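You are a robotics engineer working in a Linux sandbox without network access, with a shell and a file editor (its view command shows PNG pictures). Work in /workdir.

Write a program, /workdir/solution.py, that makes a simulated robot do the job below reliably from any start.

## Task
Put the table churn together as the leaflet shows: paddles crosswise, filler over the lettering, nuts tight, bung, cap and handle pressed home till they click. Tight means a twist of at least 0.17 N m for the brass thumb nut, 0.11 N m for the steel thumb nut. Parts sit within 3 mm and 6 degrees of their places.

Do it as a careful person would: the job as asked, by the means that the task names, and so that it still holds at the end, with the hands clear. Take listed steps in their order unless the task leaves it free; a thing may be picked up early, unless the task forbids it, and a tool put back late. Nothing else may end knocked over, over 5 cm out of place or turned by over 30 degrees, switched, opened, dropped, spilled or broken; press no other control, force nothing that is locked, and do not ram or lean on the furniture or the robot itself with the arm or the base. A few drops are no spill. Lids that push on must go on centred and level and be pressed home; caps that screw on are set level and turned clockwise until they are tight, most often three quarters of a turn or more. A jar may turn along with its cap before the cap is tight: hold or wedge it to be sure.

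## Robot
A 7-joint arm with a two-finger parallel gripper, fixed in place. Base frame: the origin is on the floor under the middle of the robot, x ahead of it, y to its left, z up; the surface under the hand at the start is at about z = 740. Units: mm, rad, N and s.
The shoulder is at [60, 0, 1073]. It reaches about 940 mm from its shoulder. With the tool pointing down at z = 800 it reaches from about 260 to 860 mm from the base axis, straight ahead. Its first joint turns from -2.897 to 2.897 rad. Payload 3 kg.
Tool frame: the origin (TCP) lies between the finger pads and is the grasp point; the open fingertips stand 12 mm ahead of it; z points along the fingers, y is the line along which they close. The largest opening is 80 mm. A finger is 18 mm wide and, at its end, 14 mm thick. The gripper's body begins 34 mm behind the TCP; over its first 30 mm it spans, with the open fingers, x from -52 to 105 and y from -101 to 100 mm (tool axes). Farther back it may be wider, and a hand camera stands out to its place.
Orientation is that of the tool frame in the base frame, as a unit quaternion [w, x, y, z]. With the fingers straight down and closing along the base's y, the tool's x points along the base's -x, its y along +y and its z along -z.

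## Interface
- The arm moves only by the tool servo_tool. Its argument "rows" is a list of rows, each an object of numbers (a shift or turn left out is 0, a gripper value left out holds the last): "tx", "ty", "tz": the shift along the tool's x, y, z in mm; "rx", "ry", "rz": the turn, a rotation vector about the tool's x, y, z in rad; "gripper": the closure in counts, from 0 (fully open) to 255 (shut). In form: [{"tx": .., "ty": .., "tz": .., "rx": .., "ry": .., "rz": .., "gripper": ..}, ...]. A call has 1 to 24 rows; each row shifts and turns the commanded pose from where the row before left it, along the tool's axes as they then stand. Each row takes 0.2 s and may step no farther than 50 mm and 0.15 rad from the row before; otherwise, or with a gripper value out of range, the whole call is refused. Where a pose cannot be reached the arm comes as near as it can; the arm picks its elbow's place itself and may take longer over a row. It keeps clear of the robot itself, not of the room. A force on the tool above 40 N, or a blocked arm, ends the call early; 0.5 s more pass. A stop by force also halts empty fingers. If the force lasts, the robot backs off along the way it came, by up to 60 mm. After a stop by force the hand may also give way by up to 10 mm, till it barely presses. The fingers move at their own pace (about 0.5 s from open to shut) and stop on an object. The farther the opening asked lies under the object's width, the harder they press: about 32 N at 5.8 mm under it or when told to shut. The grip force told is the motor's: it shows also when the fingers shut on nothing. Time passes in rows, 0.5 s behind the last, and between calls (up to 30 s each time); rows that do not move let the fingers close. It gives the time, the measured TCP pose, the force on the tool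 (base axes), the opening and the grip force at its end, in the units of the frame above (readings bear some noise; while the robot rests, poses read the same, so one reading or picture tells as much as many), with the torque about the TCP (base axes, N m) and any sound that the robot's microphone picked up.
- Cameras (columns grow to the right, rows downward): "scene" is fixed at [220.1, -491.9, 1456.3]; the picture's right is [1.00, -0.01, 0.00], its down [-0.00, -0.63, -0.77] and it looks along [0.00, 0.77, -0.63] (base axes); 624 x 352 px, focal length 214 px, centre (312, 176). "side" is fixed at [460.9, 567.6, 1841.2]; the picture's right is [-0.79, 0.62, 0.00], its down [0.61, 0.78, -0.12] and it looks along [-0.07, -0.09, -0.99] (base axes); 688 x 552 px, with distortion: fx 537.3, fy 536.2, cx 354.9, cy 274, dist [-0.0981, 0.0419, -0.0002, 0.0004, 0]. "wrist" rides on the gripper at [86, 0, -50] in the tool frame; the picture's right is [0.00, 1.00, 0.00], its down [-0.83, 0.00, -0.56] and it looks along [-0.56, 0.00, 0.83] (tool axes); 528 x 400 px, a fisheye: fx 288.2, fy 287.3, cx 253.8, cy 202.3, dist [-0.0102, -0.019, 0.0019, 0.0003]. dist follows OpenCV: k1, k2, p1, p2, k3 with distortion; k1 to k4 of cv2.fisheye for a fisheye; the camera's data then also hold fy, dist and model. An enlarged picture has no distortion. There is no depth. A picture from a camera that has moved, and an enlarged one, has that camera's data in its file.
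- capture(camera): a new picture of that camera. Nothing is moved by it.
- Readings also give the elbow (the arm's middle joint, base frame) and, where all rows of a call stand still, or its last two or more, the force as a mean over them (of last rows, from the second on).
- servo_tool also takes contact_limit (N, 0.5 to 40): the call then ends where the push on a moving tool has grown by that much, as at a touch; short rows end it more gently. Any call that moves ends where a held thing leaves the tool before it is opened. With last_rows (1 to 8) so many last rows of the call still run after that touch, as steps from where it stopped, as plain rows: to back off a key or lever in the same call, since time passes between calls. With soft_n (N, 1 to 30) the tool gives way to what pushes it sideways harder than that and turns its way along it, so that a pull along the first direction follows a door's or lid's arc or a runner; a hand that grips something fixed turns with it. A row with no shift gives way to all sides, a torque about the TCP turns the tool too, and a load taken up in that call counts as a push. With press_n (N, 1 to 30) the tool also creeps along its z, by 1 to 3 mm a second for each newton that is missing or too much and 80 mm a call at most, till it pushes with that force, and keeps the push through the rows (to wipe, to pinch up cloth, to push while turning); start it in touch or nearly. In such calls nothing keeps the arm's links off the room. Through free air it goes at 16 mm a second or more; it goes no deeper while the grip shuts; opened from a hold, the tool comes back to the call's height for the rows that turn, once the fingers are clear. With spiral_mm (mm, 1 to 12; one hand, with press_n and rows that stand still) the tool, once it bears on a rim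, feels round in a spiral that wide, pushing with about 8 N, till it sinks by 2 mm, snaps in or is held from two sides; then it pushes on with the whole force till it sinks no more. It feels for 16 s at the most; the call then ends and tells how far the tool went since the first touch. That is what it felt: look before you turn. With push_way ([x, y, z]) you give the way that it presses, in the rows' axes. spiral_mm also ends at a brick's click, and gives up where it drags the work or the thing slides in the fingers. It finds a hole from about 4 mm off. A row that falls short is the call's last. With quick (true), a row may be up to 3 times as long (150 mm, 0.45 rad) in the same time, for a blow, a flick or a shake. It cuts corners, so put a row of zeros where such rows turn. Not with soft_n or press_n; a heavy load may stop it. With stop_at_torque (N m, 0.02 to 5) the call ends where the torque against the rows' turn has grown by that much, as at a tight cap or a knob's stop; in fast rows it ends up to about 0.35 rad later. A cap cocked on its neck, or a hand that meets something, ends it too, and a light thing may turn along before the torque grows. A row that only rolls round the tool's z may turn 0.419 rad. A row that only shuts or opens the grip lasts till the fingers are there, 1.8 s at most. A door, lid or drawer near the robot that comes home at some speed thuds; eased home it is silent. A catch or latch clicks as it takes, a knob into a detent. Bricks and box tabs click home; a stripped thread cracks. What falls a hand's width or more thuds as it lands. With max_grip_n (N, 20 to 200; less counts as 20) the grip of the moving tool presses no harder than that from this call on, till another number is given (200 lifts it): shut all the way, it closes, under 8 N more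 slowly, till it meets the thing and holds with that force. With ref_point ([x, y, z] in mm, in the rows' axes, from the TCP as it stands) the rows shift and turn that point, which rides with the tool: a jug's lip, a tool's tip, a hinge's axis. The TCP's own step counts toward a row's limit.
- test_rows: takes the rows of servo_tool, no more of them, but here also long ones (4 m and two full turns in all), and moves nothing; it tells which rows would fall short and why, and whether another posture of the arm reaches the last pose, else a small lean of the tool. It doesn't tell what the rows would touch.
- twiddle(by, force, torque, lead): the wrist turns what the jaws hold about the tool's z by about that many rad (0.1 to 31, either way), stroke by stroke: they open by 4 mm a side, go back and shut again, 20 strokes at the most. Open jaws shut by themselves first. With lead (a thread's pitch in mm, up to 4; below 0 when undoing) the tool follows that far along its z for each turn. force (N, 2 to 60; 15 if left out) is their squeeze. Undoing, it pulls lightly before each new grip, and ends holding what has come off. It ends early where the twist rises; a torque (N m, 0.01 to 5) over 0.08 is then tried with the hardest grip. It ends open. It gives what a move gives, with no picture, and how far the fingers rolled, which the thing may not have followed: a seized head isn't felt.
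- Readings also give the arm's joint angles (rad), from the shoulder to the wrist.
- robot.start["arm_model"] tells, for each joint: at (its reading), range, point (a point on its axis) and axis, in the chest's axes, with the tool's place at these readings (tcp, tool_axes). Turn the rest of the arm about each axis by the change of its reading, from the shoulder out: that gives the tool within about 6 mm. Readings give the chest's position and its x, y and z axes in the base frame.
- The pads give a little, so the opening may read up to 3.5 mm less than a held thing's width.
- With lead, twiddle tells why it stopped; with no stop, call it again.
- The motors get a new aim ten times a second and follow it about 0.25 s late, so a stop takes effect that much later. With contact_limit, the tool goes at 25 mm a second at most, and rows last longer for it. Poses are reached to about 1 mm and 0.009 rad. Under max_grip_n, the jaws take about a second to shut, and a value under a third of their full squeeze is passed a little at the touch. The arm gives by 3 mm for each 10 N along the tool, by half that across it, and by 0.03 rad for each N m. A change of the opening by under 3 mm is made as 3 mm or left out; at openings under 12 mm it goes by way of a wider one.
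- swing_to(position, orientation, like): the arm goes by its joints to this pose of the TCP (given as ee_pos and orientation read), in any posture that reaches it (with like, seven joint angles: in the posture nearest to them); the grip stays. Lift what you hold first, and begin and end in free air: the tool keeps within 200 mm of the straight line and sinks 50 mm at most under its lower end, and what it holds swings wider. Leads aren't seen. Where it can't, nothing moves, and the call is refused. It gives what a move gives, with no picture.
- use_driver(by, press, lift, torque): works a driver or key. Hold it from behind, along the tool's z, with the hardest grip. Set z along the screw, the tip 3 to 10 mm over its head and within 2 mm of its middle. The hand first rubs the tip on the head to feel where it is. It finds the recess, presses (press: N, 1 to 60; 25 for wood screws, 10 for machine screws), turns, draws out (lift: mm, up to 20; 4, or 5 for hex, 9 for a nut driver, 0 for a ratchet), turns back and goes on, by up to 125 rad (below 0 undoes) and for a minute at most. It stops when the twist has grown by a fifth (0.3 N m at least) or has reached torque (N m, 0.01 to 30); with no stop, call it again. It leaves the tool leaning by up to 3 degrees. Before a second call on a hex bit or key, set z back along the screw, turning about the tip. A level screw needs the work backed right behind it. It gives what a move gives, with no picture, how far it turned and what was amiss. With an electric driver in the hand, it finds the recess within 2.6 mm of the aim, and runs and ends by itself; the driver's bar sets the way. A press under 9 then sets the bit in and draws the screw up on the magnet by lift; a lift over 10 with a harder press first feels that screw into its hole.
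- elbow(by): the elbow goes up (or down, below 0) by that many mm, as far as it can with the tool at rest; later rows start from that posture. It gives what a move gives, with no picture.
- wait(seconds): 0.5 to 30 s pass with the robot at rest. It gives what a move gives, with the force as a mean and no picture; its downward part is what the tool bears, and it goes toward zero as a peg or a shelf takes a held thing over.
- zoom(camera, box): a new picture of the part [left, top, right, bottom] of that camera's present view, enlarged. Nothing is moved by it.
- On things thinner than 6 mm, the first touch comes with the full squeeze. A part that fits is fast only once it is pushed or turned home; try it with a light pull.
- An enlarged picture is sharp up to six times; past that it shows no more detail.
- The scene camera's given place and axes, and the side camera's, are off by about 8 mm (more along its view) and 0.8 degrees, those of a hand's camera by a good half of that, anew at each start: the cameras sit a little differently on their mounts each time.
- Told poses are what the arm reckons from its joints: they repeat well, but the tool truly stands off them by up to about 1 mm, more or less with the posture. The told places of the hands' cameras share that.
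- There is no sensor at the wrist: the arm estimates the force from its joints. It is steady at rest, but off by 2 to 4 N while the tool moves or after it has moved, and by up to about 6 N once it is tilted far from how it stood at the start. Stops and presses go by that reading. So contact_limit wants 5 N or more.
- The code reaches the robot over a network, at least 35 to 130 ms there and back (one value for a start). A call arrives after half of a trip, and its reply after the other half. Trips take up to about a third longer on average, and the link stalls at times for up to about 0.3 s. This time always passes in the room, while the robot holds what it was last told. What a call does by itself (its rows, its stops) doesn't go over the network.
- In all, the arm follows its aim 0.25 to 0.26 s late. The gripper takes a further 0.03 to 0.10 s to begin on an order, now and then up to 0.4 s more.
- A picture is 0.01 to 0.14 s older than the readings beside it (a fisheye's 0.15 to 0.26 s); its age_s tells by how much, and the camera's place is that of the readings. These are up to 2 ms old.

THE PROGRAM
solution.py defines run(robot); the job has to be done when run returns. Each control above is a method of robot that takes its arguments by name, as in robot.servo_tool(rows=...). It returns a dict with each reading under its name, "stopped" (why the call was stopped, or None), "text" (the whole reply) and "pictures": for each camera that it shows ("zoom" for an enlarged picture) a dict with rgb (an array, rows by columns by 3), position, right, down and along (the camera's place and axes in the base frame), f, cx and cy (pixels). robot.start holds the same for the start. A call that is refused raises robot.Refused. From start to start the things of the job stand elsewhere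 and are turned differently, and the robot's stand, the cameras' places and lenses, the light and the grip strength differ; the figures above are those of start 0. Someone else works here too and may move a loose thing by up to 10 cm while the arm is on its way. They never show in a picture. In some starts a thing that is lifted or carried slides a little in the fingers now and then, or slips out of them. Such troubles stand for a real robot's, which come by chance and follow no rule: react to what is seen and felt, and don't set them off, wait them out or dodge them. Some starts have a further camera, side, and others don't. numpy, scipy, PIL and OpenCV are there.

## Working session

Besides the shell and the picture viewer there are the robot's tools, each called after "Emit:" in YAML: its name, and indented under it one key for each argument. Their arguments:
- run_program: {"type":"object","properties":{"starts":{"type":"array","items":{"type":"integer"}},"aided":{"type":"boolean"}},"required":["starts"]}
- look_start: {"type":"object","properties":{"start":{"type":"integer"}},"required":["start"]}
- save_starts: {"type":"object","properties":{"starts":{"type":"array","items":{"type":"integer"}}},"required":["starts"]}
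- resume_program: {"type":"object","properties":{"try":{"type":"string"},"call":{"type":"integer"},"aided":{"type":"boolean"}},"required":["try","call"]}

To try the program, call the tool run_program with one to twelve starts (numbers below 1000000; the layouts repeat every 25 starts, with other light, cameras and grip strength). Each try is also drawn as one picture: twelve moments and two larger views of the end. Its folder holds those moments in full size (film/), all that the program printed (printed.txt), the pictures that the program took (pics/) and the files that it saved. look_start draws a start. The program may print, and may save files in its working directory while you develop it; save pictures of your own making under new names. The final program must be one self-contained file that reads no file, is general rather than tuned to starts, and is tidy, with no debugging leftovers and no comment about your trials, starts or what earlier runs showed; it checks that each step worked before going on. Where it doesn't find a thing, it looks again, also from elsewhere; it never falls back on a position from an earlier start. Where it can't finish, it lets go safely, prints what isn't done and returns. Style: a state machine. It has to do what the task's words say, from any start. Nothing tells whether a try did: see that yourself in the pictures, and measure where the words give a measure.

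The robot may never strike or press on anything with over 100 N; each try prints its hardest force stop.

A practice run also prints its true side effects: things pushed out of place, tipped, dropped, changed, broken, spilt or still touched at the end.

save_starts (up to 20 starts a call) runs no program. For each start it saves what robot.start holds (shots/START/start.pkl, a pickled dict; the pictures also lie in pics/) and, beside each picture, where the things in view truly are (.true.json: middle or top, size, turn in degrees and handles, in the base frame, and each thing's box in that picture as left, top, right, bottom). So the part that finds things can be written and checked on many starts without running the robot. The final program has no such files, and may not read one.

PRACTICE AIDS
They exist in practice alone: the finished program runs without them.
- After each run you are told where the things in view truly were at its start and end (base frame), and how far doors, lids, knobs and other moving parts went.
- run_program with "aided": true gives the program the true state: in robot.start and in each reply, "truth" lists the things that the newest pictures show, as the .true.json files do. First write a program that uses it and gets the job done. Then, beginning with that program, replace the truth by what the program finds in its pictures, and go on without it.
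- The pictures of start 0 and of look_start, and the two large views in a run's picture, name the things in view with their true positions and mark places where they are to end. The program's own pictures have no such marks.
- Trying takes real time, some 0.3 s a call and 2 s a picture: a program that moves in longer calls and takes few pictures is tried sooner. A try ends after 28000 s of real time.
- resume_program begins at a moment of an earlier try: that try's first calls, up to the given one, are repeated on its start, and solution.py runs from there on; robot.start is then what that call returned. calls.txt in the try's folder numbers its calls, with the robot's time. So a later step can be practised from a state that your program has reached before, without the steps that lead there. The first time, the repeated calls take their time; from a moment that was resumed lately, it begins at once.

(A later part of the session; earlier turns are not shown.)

View /workdir/pics/m.png

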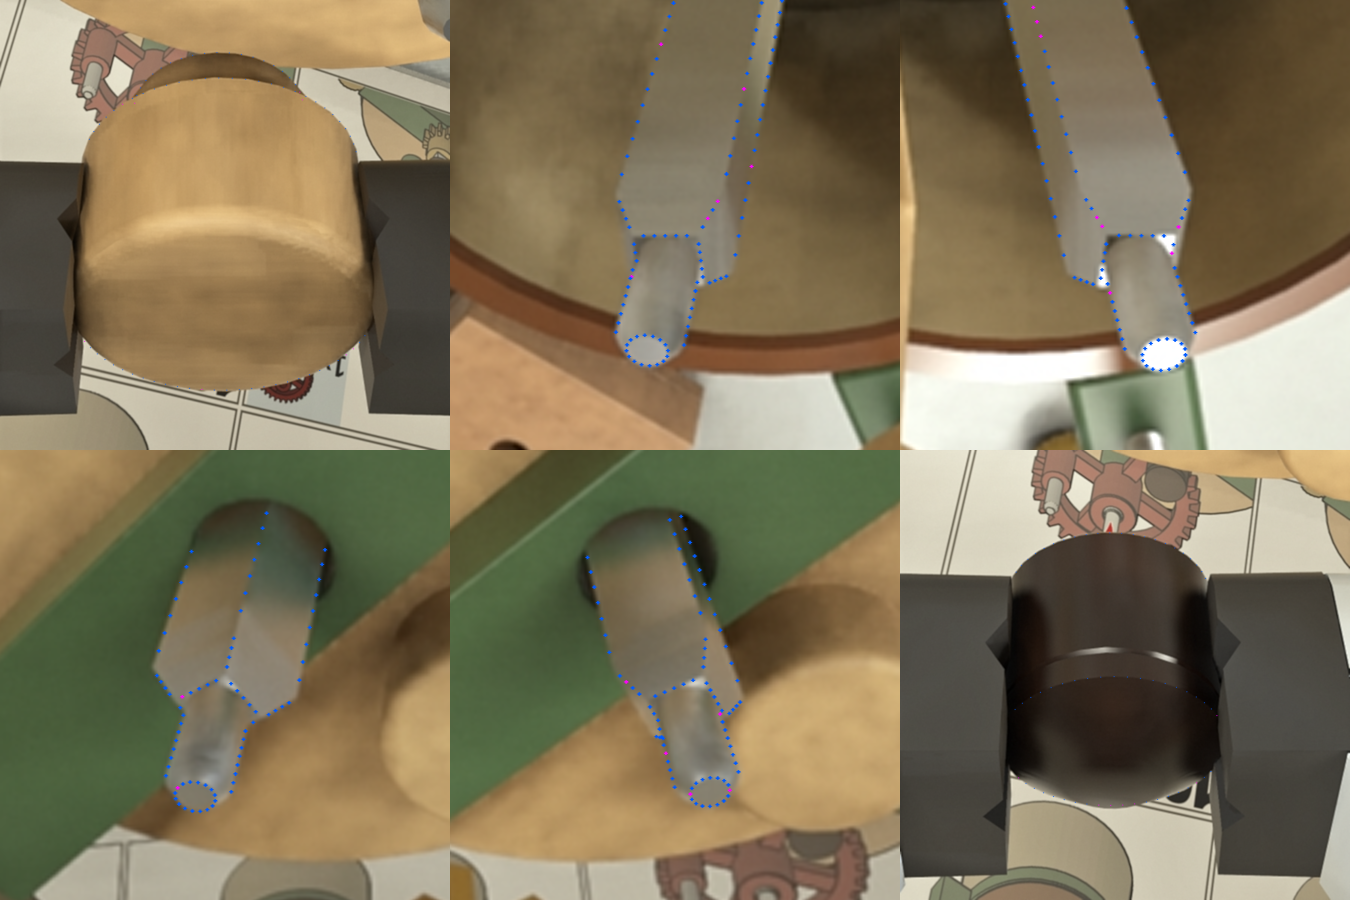

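```bash
cd /workdir; ls; wc -l src/*; cat src/p0_base.py src/p1_shapes.py
```

```text
chk.py
dev
mont.py
pics
runs
shots
solution.py
src
start0
summ.py
  103 src/p0_base.py
  300 src/p1_shapes.py
  198 src/p2_vision.py
  227 src/p3_arm.py
  112 src/p4_parts.py
  142 src/p5_table.py
  633 src/p6_job.py
 1715 total
"""Puts the table churn together in the leaflet's order, with the wrist camera as the only eye.

Every part has an edge model that is fitted to enlarged pictures: on the table, in the hand and
on the churn.  A state machine takes each part through find, pick, mount, secure and check.
Units are mm, rad, N and s.  A pose is a 4 x 4 matrix; a part's z axis points up when it is mounted.
"""
import copy
import re
from dataclasses import dataclass, field
from enum import Enum, auto
from functools import lru_cache
from itertools import islice

import cv2
import numpy as np
from scipy.ndimage import gaussian_filter1d
from scipy.optimize import linear_sum_assignment
from scipy.spatial.transform import Rotation

TABLE = 740.0
X, Y, Z = np.eye(3)
QUARTER = np.pi / 2


class Trouble(Exception):
    """A step didn't go as planned."""


# ---------------------------------------------------------------- poses

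def rotation(vector):
    return cv2.Rodrigues(np.asarray(vector, float))[0]


def rotation_vector(axes):
    return cv2.Rodrigues(np.ascontiguousarray(axes))[0].ravel()


def squared_up(axes):
    """The nearest true rotation."""
    u, _, vt = np.linalg.svd(np.asarray(axes, float))
    return u @ vt


def pose(place=(0, 0, 0), axes=np.eye(3)):
    result = np.eye(4)
    result[:3, :3], result[:3, 3] = axes, place
    return result


def turn(axis, angle):
    return pose(axes=rotation(axis * angle))


def standing(place, yaw):
    return pose(place, rotation(Z * yaw))


def inverse(frame):
    return pose(-frame[:3, 3] @ frame[:3, :3], frame[:3, :3].T)


def apply(frame, points):
    return np.asarray(points, float) @ frame[:3, :3].T + frame[:3, 3]


def shifted(frame, shift):
    return pose(frame[:3, 3] + shift, frame[:3, :3])


def spun(frame, angle):
    """The frame turned about the vertical through its origin."""
    return pose(frame[:3, 3], rotation(Z * angle) @ frame[:3, :3])


def yaw_of(frame):
    return np.arctan2(frame[1, 0] - frame[0, 1], frame[0, 0] + frame[1, 1])


def tilt_of(frame):
    return np.arccos(np.clip(frame[2, 2], -1, 1))


def wrapped(angle, period=2 * np.pi):
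    return (angle + period / 2) % period - period / 2


def unit(vector):
    return vector / (np.linalg.norm(vector, axis=-1, keepdims=True) + 1e-12)


def heading(angle):
    return np.array([np.cos(angle), np.sin(angle), 0.0])


def around(count, span=2 * np.pi):
    return np.arange(count) * span / count


def spaced(low, high, pitch):
    return np.linspace(low, high, int(np.ceil(abs(high - low) / pitch)) + 1)


# ---------------------------------------------------------------- shapes

@dataclass
class Block:
    """A box along the shape's axes, with the bores that go through it."""
    x: tuple
    y: tuple
    z: tuple
    bores: tuple = ()

    def crossing(self, start, way, grow):
        low, high = np.array([self.x, self.y, self.z], float).T
        a, b = (low - grow - start) / way, (high + grow - start) / way
        return np.minimum(a, b).max(1), np.maximum(a, b).min(1)

    def points(self):
        sides = [spaced(*side, 5) for side in (self.x, self.y, self.z)]
        return np.stack(np.meshgrid(*sides), -1).reshape(-1, 3)


@dataclass
class Round:
    """An upright cylinder, with the bores that go through it."""
    radius: float
    z: tuple
    x: float = 0.0
    y: float = 0.0
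    bores: tuple = ()

    def crossing(self, start, way, grow):
        offset, flat = start[:, :2] - (self.x, self.y), way[:, :2]
        speed = (flat ** 2).sum(1)
        middle = -(offset * flat).sum(1) / speed
        half = np.sqrt(np.maximum(middle ** 2 - ((offset ** 2).sum(1) - (self.radius + grow) ** 2) / speed, 0))
        a, b = (self.z[0] - grow - start[:, 2]) / way[:, 2], (self.z[1] + grow - start[:, 2]) / way[:, 2]
        return np.maximum(middle - half, np.minimum(a, b)), np.minimum(middle + half, np.maximum(a, b))

    def points(self):
        inner = max([b.radius for b in self.bores if isinstance(b, Round) and b.x == b.y == 0], default=0)
        return np.array([(self.x + r * np.cos(a), self.y + r * np.sin(a), z)
                         for r in spaced(inner, self.radius, 8) for a in around(int(1.6 * r) + 6)
                         for z in spaced(*self.z, 8)])


class Shape:
    """A thing's creases and curved skins, which show as edges, and the solids that fill it."""

    def __init__(self, pitch, *solids):
        self.pitch, self.solids, self.skins = pitch, solids, []
        self.creases, self.tangents = np.zeros((0, 3)), np.zeros((0, 3))
        self.cloud = np.vstack([solid.points() for solid in solids])
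        self.low, self.high = self.cloud.min(0), self.cloud.max(0)
        self.middle = (self.low + self.high) / 2
        body = solids[0].points()
        radius = (body[:, 0].max() + max(body[:, 0].max() / 2, np.hypot(*body[:, :2].T).min())) / 2
        self.patch = np.array([radius * heading(a) + (body[:, 2].max() - 1) * Z for a in around(24)])

    def _add(self, points, tangents):
        self.creases = np.vstack([self.creases, points])
        self.tangents = np.vstack([self.tangents, np.broadcast_to(tangents, points.shape)])

    def ring(self, radius, z, x=0.0, y=0.0, plane=(X, Y)):
        angles = around(max(16, int(2 * np.pi * radius / self.pitch)))[:, None]
        cos, sin = np.cos(angles), np.sin(angles)
        self._add((x, y, z) + radius * (cos * plane[0] + sin * plane[1]), cos * plane[1] - sin * plane[0])

    def line(self, *corners):
        for a, b in zip(np.array(corners[:-1], float), np.array(corners[1:], float)):
            count = max(2, round(np.linalg.norm(b - a) / self.pitch))
            self._add(a + (np.arange(count)[:, None] + 1) / (count + 1) * (b - a), unit(b - a))

    def square(self, half, z):
        self.line(*[(a * half, b * half, z) for a, b in ((1, 1), (-1, 1), (-1, -1), (1, -1), (1, 1))])

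    def skin(self, *profile, x=0.0, y=0.0):
        """A smooth surface of revolution through the (radius, z) points, which run upward."""
        rows = []
        for a, b in zip(np.array(profile[:-1], float), np.array(profile[1:], float)):
            count, way = max(1, round(np.linalg.norm(b - a) / self.pitch)), unit(b - a)
            rows += [(*(a + (i + 1) / count * (b - a)), way[1], -way[0]) for i in range(count)]
        radius, z, outward, upward = np.array(rows).T[:, :, None, None]
        ways = np.array([heading(a) for a in around(int(np.clip(2 * np.pi * radius.max() / self.pitch, 48, 96)))])
        self.skins.append(((x, y, 0) + radius * ways + z * Z, outward * ways + upward * Z))

    def edges(self, eye):
        """Points and tangents of the creases and of the skins' outlines as seen from the eye."""
        points, tangents = [self.creases], [self.tangents]
        for places, normals in self.skins:
            facing = (unit(eye - places) * normals).sum(2)
            flank, crest = np.zeros((2, *facing.shape), bool)
            for step in (1, -1):
                beside = np.roll(facing, step, 1)
                flank |= (facing * beside < 0) & (abs(facing) <= abs(beside))
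            crest[:-1] = facing[:-1] * facing[1:] < 0
            points += [places[flank], places[crest]]
            tangents += [unit(np.cross(normals[flank], eye - places[flank])), unit(np.cross(normals[crest], Z))]
        return np.vstack(points), np.vstack(tangents)

    def hides(self, points, eye, grow):
        """Which of the points this shape, grown by so much, hides from the eye."""
        way = unit(eye - points) + 1e-9
        far = np.linalg.norm(eye - points, axis=1)
        hidden = np.zeros(len(points), bool)
        for solid in self.solids:
            enter, leave = solid.crossing(points, way, grow)
            enter, leave = np.maximum(enter, 0), np.minimum(leave, far)
            length = leave - enter
            for bore in solid.bores:
                a, b = bore.crossing(points, way, -grow)
                length -= np.maximum(np.minimum(b, leave) - np.maximum(a, enter), 0)
            hidden |= length > 0.01
        return hidden


THROUGH = (-50, 200)
SQUARE_BORE = Block((-5.4, 5.4), (-5.4, 5.4), THROUGH)
STUD_X, STUD_TOP, RIM, BEARING_TOP = 78.0, 128.0, 98.2, 25.8
SPINDLE_LENGTH, FLANGE = 152.0, (18.5, 21.5)
BAR_TOP, LUG_TOP, DISC_TOP, FILLER_Y, POST_Y, POST_BOSS, POST_TOP = 21.7, 11.6, 7.6, -37.2, 46.0, 22.0, 53.0
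WHEEL_HUB, CRANK_X, CRANK_BOSS, CRANK_TOP = 19.7, 27.6, 24.0, 40.0


def crock_shape():
    lugs = [Block(x, (-8.8, 8.8), (72, 98.4)) for x in ((-87.6, -62), (62, 87.6))]
    studs = [Round(2.95, (98, STUD_TOP - 0.7), x) for x in (-STUD_X, STUD_X)]
    shape = Shape(4, Round(62.5, (0, RIM), bores=(Round(56, THROUGH),)), Round(12.75, (0, BEARING_TOP)), *lugs, *studs)
    shape.ring(56, RIM)
    shape.skin((63, 88), (63, 96.4), (62.5, 97.7), (61.2, RIM), (58, RIM))
    shape.skin((63, 4), (63, 66))
    shape.pitch = 2
    shape.ring(12.75, BEARING_TOP)
    for side in (-1, 1):
        shape.line((side * 63, -8.6, 98.3), (side * 87.4, -8.6, 98.3), (side * 87.4, 8.6, 98.3), (side * 63, 8.6, 98.3))
        shape.skin((2.95, 101), (2.95, STUD_TOP - 2), x=side * STUD_X)
        for y in (-8.6, 8.6):
            shape.line((side * 87.4, y, 75), (side * 87.4, y, 97))
    return shape


def spindle_shape():
    shape = Shape(3, Round(4, (0, FLANGE[0])), Round(9.5, FLANGE), Block((-5, 5), (-5, 5), (21, 134.5)),
                  Block((-3, 3), (-3, 3), (134, 139.5)), Round(3, (139, 150)), Round(1.6, (149, SPINDLE_LENGTH)))
    corners = ((1, 1), (-1, 1), (-1, -1), (1, -1))
    for a, b in corners:
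        shape.line((5 * a, 5 * b, 22), (5 * a, 5 * b, 134.5))
    shape.pitch = 1.2
    for a, b in corners:
        shape.line((5 * a, 5 * b, 134.5), (3 * a, 3 * b, 139.5))
    shape.square(5, 134.5)
    shape.ring(9.5, FLANGE[1])
    shape.ring(1.6, SPINDLE_LENGTH)
    shape.skin((3, 140), (3, 150))
    return shape


def paddle_shape():
    blades = [Block(x, (-3.95, 3.95), (0, 24)) for x in ((-50, -10), (10, 50))]
    shape = Shape(2, Round(12, (0, 24), bores=(SQUARE_BORE,)), *blades)
    shape.ring(12, 24)
    shape.ring(12, 0)
    for side in (-1, 1):
        for z in (0, 24):
            shape.line((side * 12, -3.95, z), (side * 50, -3.95, z), (side * 50, 3.95, z), (side * 12, 3.95, z))
        for y in (-3.95, 3.95):
            shape.line((side * 50, y, 0), (side * 50, y, 24))
    shape.pitch = 1
    shape.square(5.4, 24)
    shape.square(5.4, 0)
    return shape


def collar_shape():
    shape = Shape(1.2, Round(12.9, (0, 14), bores=(Round(7.5, THROUGH),)))
    shape.skin((12.9, 1), (12.9, 13))
    for z, inward in ((0, 1), (14, -1)):
        shape.ring(12.8, z + 0.3 * inward)
        shape.ring(7.5, z + inward)
    return shape


def lid_shape():
    middle = Round(7.7, THROUGH)
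    shape = Shape(4, Round(61.8, (0, DISC_TOP), bores=(middle, Round(11.3, THROUGH, y=FILLER_Y))),
                  Block((-66, 66), (-13, 13), (7, BAR_TOP), (middle,)),
                  Block((-90, -62), (-13, 13), (0, LUG_TOP)), Block((62, 90), (-13, 13), (0, LUG_TOP)),
                  Round(9, (7, POST_BOSS), y=POST_Y), Round(4, (21, 41), y=POST_Y), Round(2.9, (40, POST_TOP), y=POST_Y))
    shape.ring(61.8, DISC_TOP)
    shape.line(*[(66 * a, 13 * b, BAR_TOP) for a, b in ((1, 1), (-1, 1), (-1, -1), (1, -1), (1, 1))])
    for side in (-1, 1):
        shape.line((-59, 13 * side, DISC_TOP), (59, 13 * side, DISC_TOP))
        shape.line(*[(side * x, y, LUG_TOP) for x, y in ((66, -13), (90, -13), (90, 13), (66, 13))])
    shape.pitch = 1.6
    for side in (-1, 1):
        shape.ring(3.7, LUG_TOP, x=side * STUD_X)
    shape.ring(7.7, BAR_TOP)
    shape.ring(11.3, DISC_TOP, y=FILLER_Y)
    shape.ring(9, POST_BOSS, y=POST_Y)
    shape.ring(9, DISC_TOP, y=POST_Y)
    shape.skin((4, 24), (4, 40), y=POST_Y)
    shape.skin((2.9, 43), (2.9, 52), y=POST_Y)
    return shape


def nut_shape(radius, height):
    bore = (Round(3.25, THROUGH),)
    shape = Shape(1.0, Round(radius, (2, height), bores=bore), Round(6, (0, 2.5), bores=bore))
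    shape.ring(radius, height)
    shape.ring(radius, 2)
    shape.skin((radius, 2.5), (radius, height - 0.5))
    shape.pitch = 0.6
    shape.ring(3.25, height)
    shape.ring(3.25, 0)
    shape.ring(6, 0)
    return shape


def bung_shape():
    shape = Shape(1.3, Round(14.4, (7.6, 23.8)), Round(10, (0, 8)))
    shape.ring(14.4, 23.4)
    shape.ring(14.4, 7.6)
    shape.ring(9.5, 0)
    shape.skin((14.5, 8), (14.5, 23))
    return shape


def pinion_shape():
    shape = Shape(1.0, Round(10.5, (0, 20), bores=(SQUARE_BORE,)), Round(11.5, (0, 7.9), bores=(SQUARE_BORE,)))
    shape.ring(10.5, 20)
    shape.square(5.4, 20)
    shape.square(5.4, 0)
    shape.skin((10.5, 9), (10.5, 19.5))
    for angle in around(12) + np.pi / 12:
        tooth = [(11.5, -1.5, 8), (14.4, -0.95, 8), (14.4, 0.95, 8), (11.5, 1.5, 8)]
        shape.line(*apply(turn(Z, angle), tooth))
    return shape


def cap_shape():
    shape = Shape(1.0, Round(9, (0, 14)), Round(4, (13, 16)))
    shape.ring(9, 0.2)
    shape.ring(9, 14)
    shape.skin((9, 0.5), (9, 13.5))
    return shape


def wheel_shape():
    spokes = Block((-26, 26), (-3.5, 3.5), (0, 5)), Block((-3.5, 3.5), (-26, 26), (0, 5))
    shape = Shape(1.8, Round(33, (0, 6.5), bores=(Round(25, THROUGH),)), Round(10, (0, WHEEL_HUB)), *spokes,
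                  Block((9, 24), (-3.5, 3.5), (0, 13)), Round(6, (0, CRANK_BOSS), CRANK_X),
                  Round(3, (23, CRANK_TOP - 0.8), CRANK_X))
    shape.ring(25, 6.5)
    for angle in around(4)[1:]:
        for y in (-3.5, 3.5):
            shape.line(*apply(turn(Z, angle), [(10, y, 5), (24.5, y, 5)]))
    shape.pitch = 1.0
    shape.ring(9.7, WHEEL_HUB)
    shape.ring(4.3, WHEEL_HUB)
    shape.ring(5.8, CRANK_BOSS, CRANK_X)
    shape.skin((6, 8), (6, CRANK_BOSS - 1), x=CRANK_X)
    shape.skin((3, CRANK_BOSS + 1), (3, CRANK_TOP - 1.5), x=CRANK_X)
    return shape


def handle_shape():
    shape = Shape(1.2, Round(8, (0, 22)), Round(9.2, (22, 39.5)), Round(10.45, (26.5, 36)), Round(6, (39, 41.5)))
    shape.skin((8, 1), (8, 18), (10.5, 26.5), (10.5, 36), (10.2, 37.6), (9.2, 39.3), (7.4, 40.8), (4.5, 41.7))
    shape.ring(7.8, 0.3)
    shape.ring(8, 18)
    return shape


def holder_shape():
    shape = Shape(3, Block((-30, 30), (-30, 30), (0, 19), (Round(4.5, THROUGH),)))
    shape.square(30, 19)
    shape.square(30, 0)
    return shape


def stud_shape():
    shape = Shape(0.8, Round(2.95, (-16, -0.7)))
    shape.skin((2.95, -14), (2.95, -1.5))
    return shape


@lru_cache(maxsize=None)
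def hand_shape(opening):
    """The gripper and its camera in the tool frame, with the edges of the finger pads."""
    blocks = [Block((-22, 22), (-104, 104), (-48, -34)), Block((-33, 33), (-104, 104), (-100, -48))]
    for side in (-1, 1):
        for half, (near, far), z in ((9, (0, 14.5), (-5, 12)), (10, (7, 19), (-15, -5)), (10.5, (12, 27), (-34, -15))):
            blocks.append(Block((-half, half), tuple(sorted(side * (opening / 2 + y) for y in (near, far))), z))
    shape = Shape(1.0, *blocks)
    for side in (-1, 1):
        face, back = side * opening / 2, side * (opening / 2 + 9.5)
        shape.line((9, back, -4), (9, back, 8))
        shape.line((9, face + side, 9.8), (9, back, 9.8))
        shape.line((-9, face + side * 1.5, -4.8), (-9, back - side * 2, -4.8))
    return shape
```

```bash
cd /workdir; cat src/p2_vision.py
```

```text
# ---------------------------------------------------------------- pictures and fitting

FREE, FIXED = 1e3, 1e-4
SURE = 0.42     # the agreement from which a fit is believed
ON_TABLE = (FREE, FREE, 0.3, FIXED, FIXED, 1.0)


class View:
    """An enlarged wrist picture with the tool's pose; the mount is shared and refined in place."""

    def __init__(self, picture, tool, opening, mount, load=None):
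        self.image = picture['rgb'].astype(np.float32)
        self.focal, self.centre = picture['f'], np.array([picture['cx'], picture['cy']]) - 0.5
        self.tool, self.mount, self.hand = tool, mount, hand_shape(round(opening, 1))
        self.blinds = [(self.hand, tool)] + ([(load[0], tool @ load[1])] if load else [])
        self._maps = {}

    @property
    def camera(self):
        return self.tool @ self.mount

    def project(self, points):
        seen = apply(inverse(self.camera), points)
        return seen[..., :2] / np.maximum(seen[..., 2:], 1.0) * self.focal + self.centre

    def on_level(self, pixels, z):
        flat = (np.asarray(pixels, float) - self.centre) / self.focal
        ways = np.concatenate([flat, np.ones_like(flat[..., :1])], -1) @ self.camera[:3, :3].T
        return self.camera[:3, 3] + ways * (z - self.camera[2, 3]) / ways[..., 2:]

    def scale(self, point):
        """Pixels to the millimetre at that point."""
        return self.focal / max(apply(inverse(self.camera), point)[2], 1.0)

    def shows(self, points, others=(), margin=4):
        pixels, eye = self.project(points), self.camera[:3, 3]
        shown = ((pixels > margin) & (pixels < np.array(self.image.shape[1::-1]) - margin)).all(1)
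        for shape, frame in [*self.blinds, *others]:
            shown &= ~shape.hides(apply(inverse(frame), points), apply(inverse(frame), eye), 0.3)
        return shown

    def colours(self, pixels):
        pixels = np.atleast_3d(pixels.T).T.astype(np.float32)
        return cv2.remap(self.image, pixels[..., 0], pixels[..., 1], cv2.INTER_LINEAR, borderMode=cv2.BORDER_REPLICATE)

    def edges(self, shape, frame, others=()):
        """The shape's visible edge points in the base frame, their pixels and their normals there."""
        eye = apply(inverse(frame), self.camera[:3, 3])
        local, tangents = shape.edges(eye)
        points = apply(frame, local)
        shown = shape is self.hand or self.shows(points, others) & ~shape.hides(local, eye, -0.15)
        points, tangents = points[shown].reshape(-1, 3), tangents[shown].reshape(-1, 3) @ frame[:3, :3].T
        pixels = self.project(points)
        along = unit(self.project(points + 0.1 * tangents) - pixels)
        return points, pixels, along[:, ::-1] * (-1, 1)

    def nearest_edges(self, pixels, normals, radius):
        """How far along each normal the picture's likeliest edge lies, and its strength from 0 to 1."""
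        steps = np.arange(-np.ceil(radius) - 2, np.ceil(radius) + 2.1, 0.5)
        across, along = pixels[:, None] + normals[:, None] * steps[:, None], normals[:, None, ::-1] * (1, -1)
        profile = sum(self.colours(across + offset * along) for offset in (-2, -1, 0, 1, 2)) / 5
        slope = 2 * np.linalg.norm(gaussian_filter1d(profile, 1.6, axis=1, order=1), axis=2)
        before, here, after = slope[:, :-2], slope[:, 1:-1], slope[:, 2:]
        strength = ((here >= before) & (here > after) & (here > 1.5)) * here / (here + 5)
        best = (strength * np.exp(-1.4 * (steps[1:-1] / radius) ** 2)).argmax(1)
        before, here, after, strength = (a[np.arange(len(best)), best] for a in (before, here, after, strength))
        return steps[1:-1][best] + np.clip(0.25 * (before - after) / (before - 2 * here + after - 1e-6), -0.5, 0.5), strength

    def edge_maps(self, slack):
        """For twelve directions of the normal: the strongest such edge within slack pixels."""
        if slack not in self._maps:
            smooth = cv2.GaussianBlur(self.image, (0, 0), 0.9)
            gx, gy = (cv2.Sobel(smooth, cv2.CV_32F, a, 1 - a, scale=1 / 8) for a in (1, 0))
            cos, sin = (gx * gx - gy * gy).sum(2), 2 * (gx * gy).sum(2)
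            power = np.hypot(cos, sin) + 1e-6
            strength = power / (power + 25)
            disc = cv2.getStructuringElement(cv2.MORPH_ELLIPSE, (2 * slack + 1,) * 2)
            maps = [strength * np.maximum((cos * np.cos(a) + sin * np.sin(a)) / power, 0) ** 3 for a in around(12)]
            self._maps[slack] = np.array([cv2.blur(cv2.dilate(m.astype(np.float32), disc), (slack + 1 | 1,) * 2) for m in maps])
        return self._maps[slack]

    def equations(self, shape, frame, others, radius, pivot):
        """Rows that tie a small shift and turn of the shape, in the pivot's axes, to the edges found."""
        points, pixels, normals = self.edges(shape, frame, others)
        if len(points) < 8:
            return np.zeros((0, 6)), np.zeros(0), np.zeros(0), 1.0
        offsets, strength = self.nearest_edges(pixels, normals, radius)
        seen = apply(inverse(self.camera), points)
        pull = np.c_[normals, -(normals * seen[:, :2]).sum(1) / seen[:, 2]] * self.focal / seen[:, 2:]
        pull = pull @ self.camera[:3, :3].T @ pivot[:3, :3]
        rows = np.c_[pull, np.cross(apply(inverse(pivot), points), pull)]
        return rows, offsets, strength, np.hypot(0.45, 0.08 * self.scale(points.mean(0)))


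def solve(blocks, error, spread, radius):
    """The robust least-squares step for blocks of edge equations and a prior of that spread."""
    prior = 1 / np.asarray(spread, float) ** 2
    step = np.zeros(len(prior))
    for _ in range(5):
        matrix, vector = np.diag(prior), -prior * error
        for rows, offsets, strength, noise in blocks:
            weight = strength / (1 + ((offsets - rows @ step) / max(noise, radius / 4)) ** 2) / noise ** 2
            weight = weight * min(1, 60 / max(len(rows), 1))
            matrix, vector = matrix + (rows.T * weight) @ rows, vector + (rows.T * weight) @ offsets
        step = np.linalg.solve(matrix, vector)
    return step


def nudge(pivot, step):
    return pivot @ pose(step[:3], rotation(step[3:])) @ inverse(pivot)


def departure(frame, prior, pivot):
    change = inverse(pivot) @ frame @ inverse(prior) @ pivot
    return np.r_[change[:3, 3], rotation_vector(change[:3, :3])]


def agreement(blocks):
    """The share of a model's edges that the pictures bear out."""
    hits = [strength * np.exp(-0.5 * (offsets / (1.6 * noise)) ** 2) for _, offsets, strength, noise in blocks]
    return sum(h.sum() for h in hits) / max(sum(map(len, hits)), 25)


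def fit(views, shape, frame, spread, others=(), pivot=None, prior=None, radii=(6, 4, 3, 2)):
    """Refines a pose; spread tells how far it may shift and turn from the prior in the pivot's axes."""
    prior = frame if prior is None else prior
    pivot = pose(prior[:3, 3]) if pivot is None else pivot
    for radius in radii:
        blocks = [view.equations(shape, frame, others, radius, pivot) for view in views]
        frame = nudge(pivot, solve(blocks, departure(frame, prior, pivot), spread, radius)) @ frame
    return frame, agreement([view.equations(shape, frame, others, 3, pivot) for view in views])


def search(view, shape, starts, reach, ways, others, count, cells=12):
    """The likeliest poses among the starts, each shifted by up to reach along the two ways."""
    scale = view.scale(apply(starts[0], shape.middle))
    pitch = max(min(reach / cells, 3.0), 1.5 / scale)
    maps = view.edge_maps(int(np.clip(round(0.6 * pitch * scale), 1, 8)))
    line = pitch * np.arange(-round(reach / pitch), round(reach / pitch) + 1)
    shifts = np.stack(np.meshgrid(line, line), -1).reshape(-1, 2) @ np.array(ways)
    found = []
    for start in starts:
        points, _, normals = view.edges(shape, start, others)
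        if len(points) < 8:
            continue
        every = len(points) // 160 + 1
        bins = np.round(np.arctan2(normals[::every, 1], normals[::every, 0]) * 12 / np.pi).astype(int) % 12
        pixels = np.round(view.project(points[::every] + shifts[:, None])).astype(int)
        pixels = np.clip(pixels, 0, np.array(maps.shape[:0:-1]) - 1)
        scores = maps[bins, pixels[..., 1], pixels[..., 0]].mean(1)
        for _ in range(2):
            best = scores.argmax()
            found.append((scores[best], shifted(start, shifts[best])))
            scores[np.linalg.norm(shifts - shifts[best], axis=1) < 2.5 * pitch] = -1
    return [frame for _, frame in sorted(found, key=lambda item: -item[0])[:count]]


def locate(views, shape, starts, reach, spread=ON_TABLE, others=(), ways=(X, Y), count=3, **options):
    """Searches the first view, fits in all of them and gives the best pose with its agreement."""
    guesses = search(views[0], shape, starts, reach, ways, others, count)
    fits = [fit(views, shape, guess, spread, others, **options) for guess in guesses]
    return max(fits, key=lambda item: item[1], default=(starts[0], 0.0))


def pad_view(views):
    """From pictures of one framing: the dark finger pads alone, with all that is lighter wiped out."""
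    view = copy.copy(views[0])
    lightest = np.max([v.image for v in views], 0).mean(2, keepdims=True)
    view.image, view._maps = np.minimum(lightest, 0.75 * np.median(lightest)).repeat(3, 2), {}
    return view


def calibrate_on_pads(view):
    """Shifts the camera's mount till the finger pads show where they are."""
    starts = [shifted(view.tool, depth * view.camera[:3, 2]) for depth in spaced(-14, 14, 2)]
    hand, agreed = locate([view], view.hand, starts, 12, (FREE,) * 3 + (FIXED,) * 3, (), view.camera[:3, :2].T, 6, radii=(3, 2, 2))
    if agreed > SURE:
        view.mount[:3, 3] -= apply(inverse(view.tool), hand[:3, 3])
    return agreed > SURE


def calibrate(views, pads, shape, frame):
    """Refines the camera's mount from views of one standing thing and of the finger pads."""
    mount, first, start = pads.mount, pads.mount.copy(), frame
    spread = (4, 4, 4, 0.015, 0.015, 0.015, FREE, FREE, 1.0, 0.002, 0.002, 1.0)
    for radius in (12, 9, 6, 4, 3, 2, 2):
        blocks, pivot = [], pose(start[:3, 3])
        for view in views:
            rows, *rest = view.equations(shape, frame, (), radius, pivot)
            blocks.append((np.c_[-view.equations(shape, frame, (), radius, view.camera)[0], rows], *rest))
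        rows, *rest = pads.equations(pads.hand, pads.tool, (), min(radius, 4), pads.camera)
        blocks += [(np.c_[-rows, 0 * rows], *rest)] * 3
        step = solve(blocks, np.r_[departure(mount, first, first), departure(frame, start, pivot)], spread, radius)
        mount[:] = mount @ pose(step[:3], rotation(step[3:6]))
        frame = nudge(pivot, step[6:]) @ frame
    return frame, agreement(blocks[:len(views)])
```

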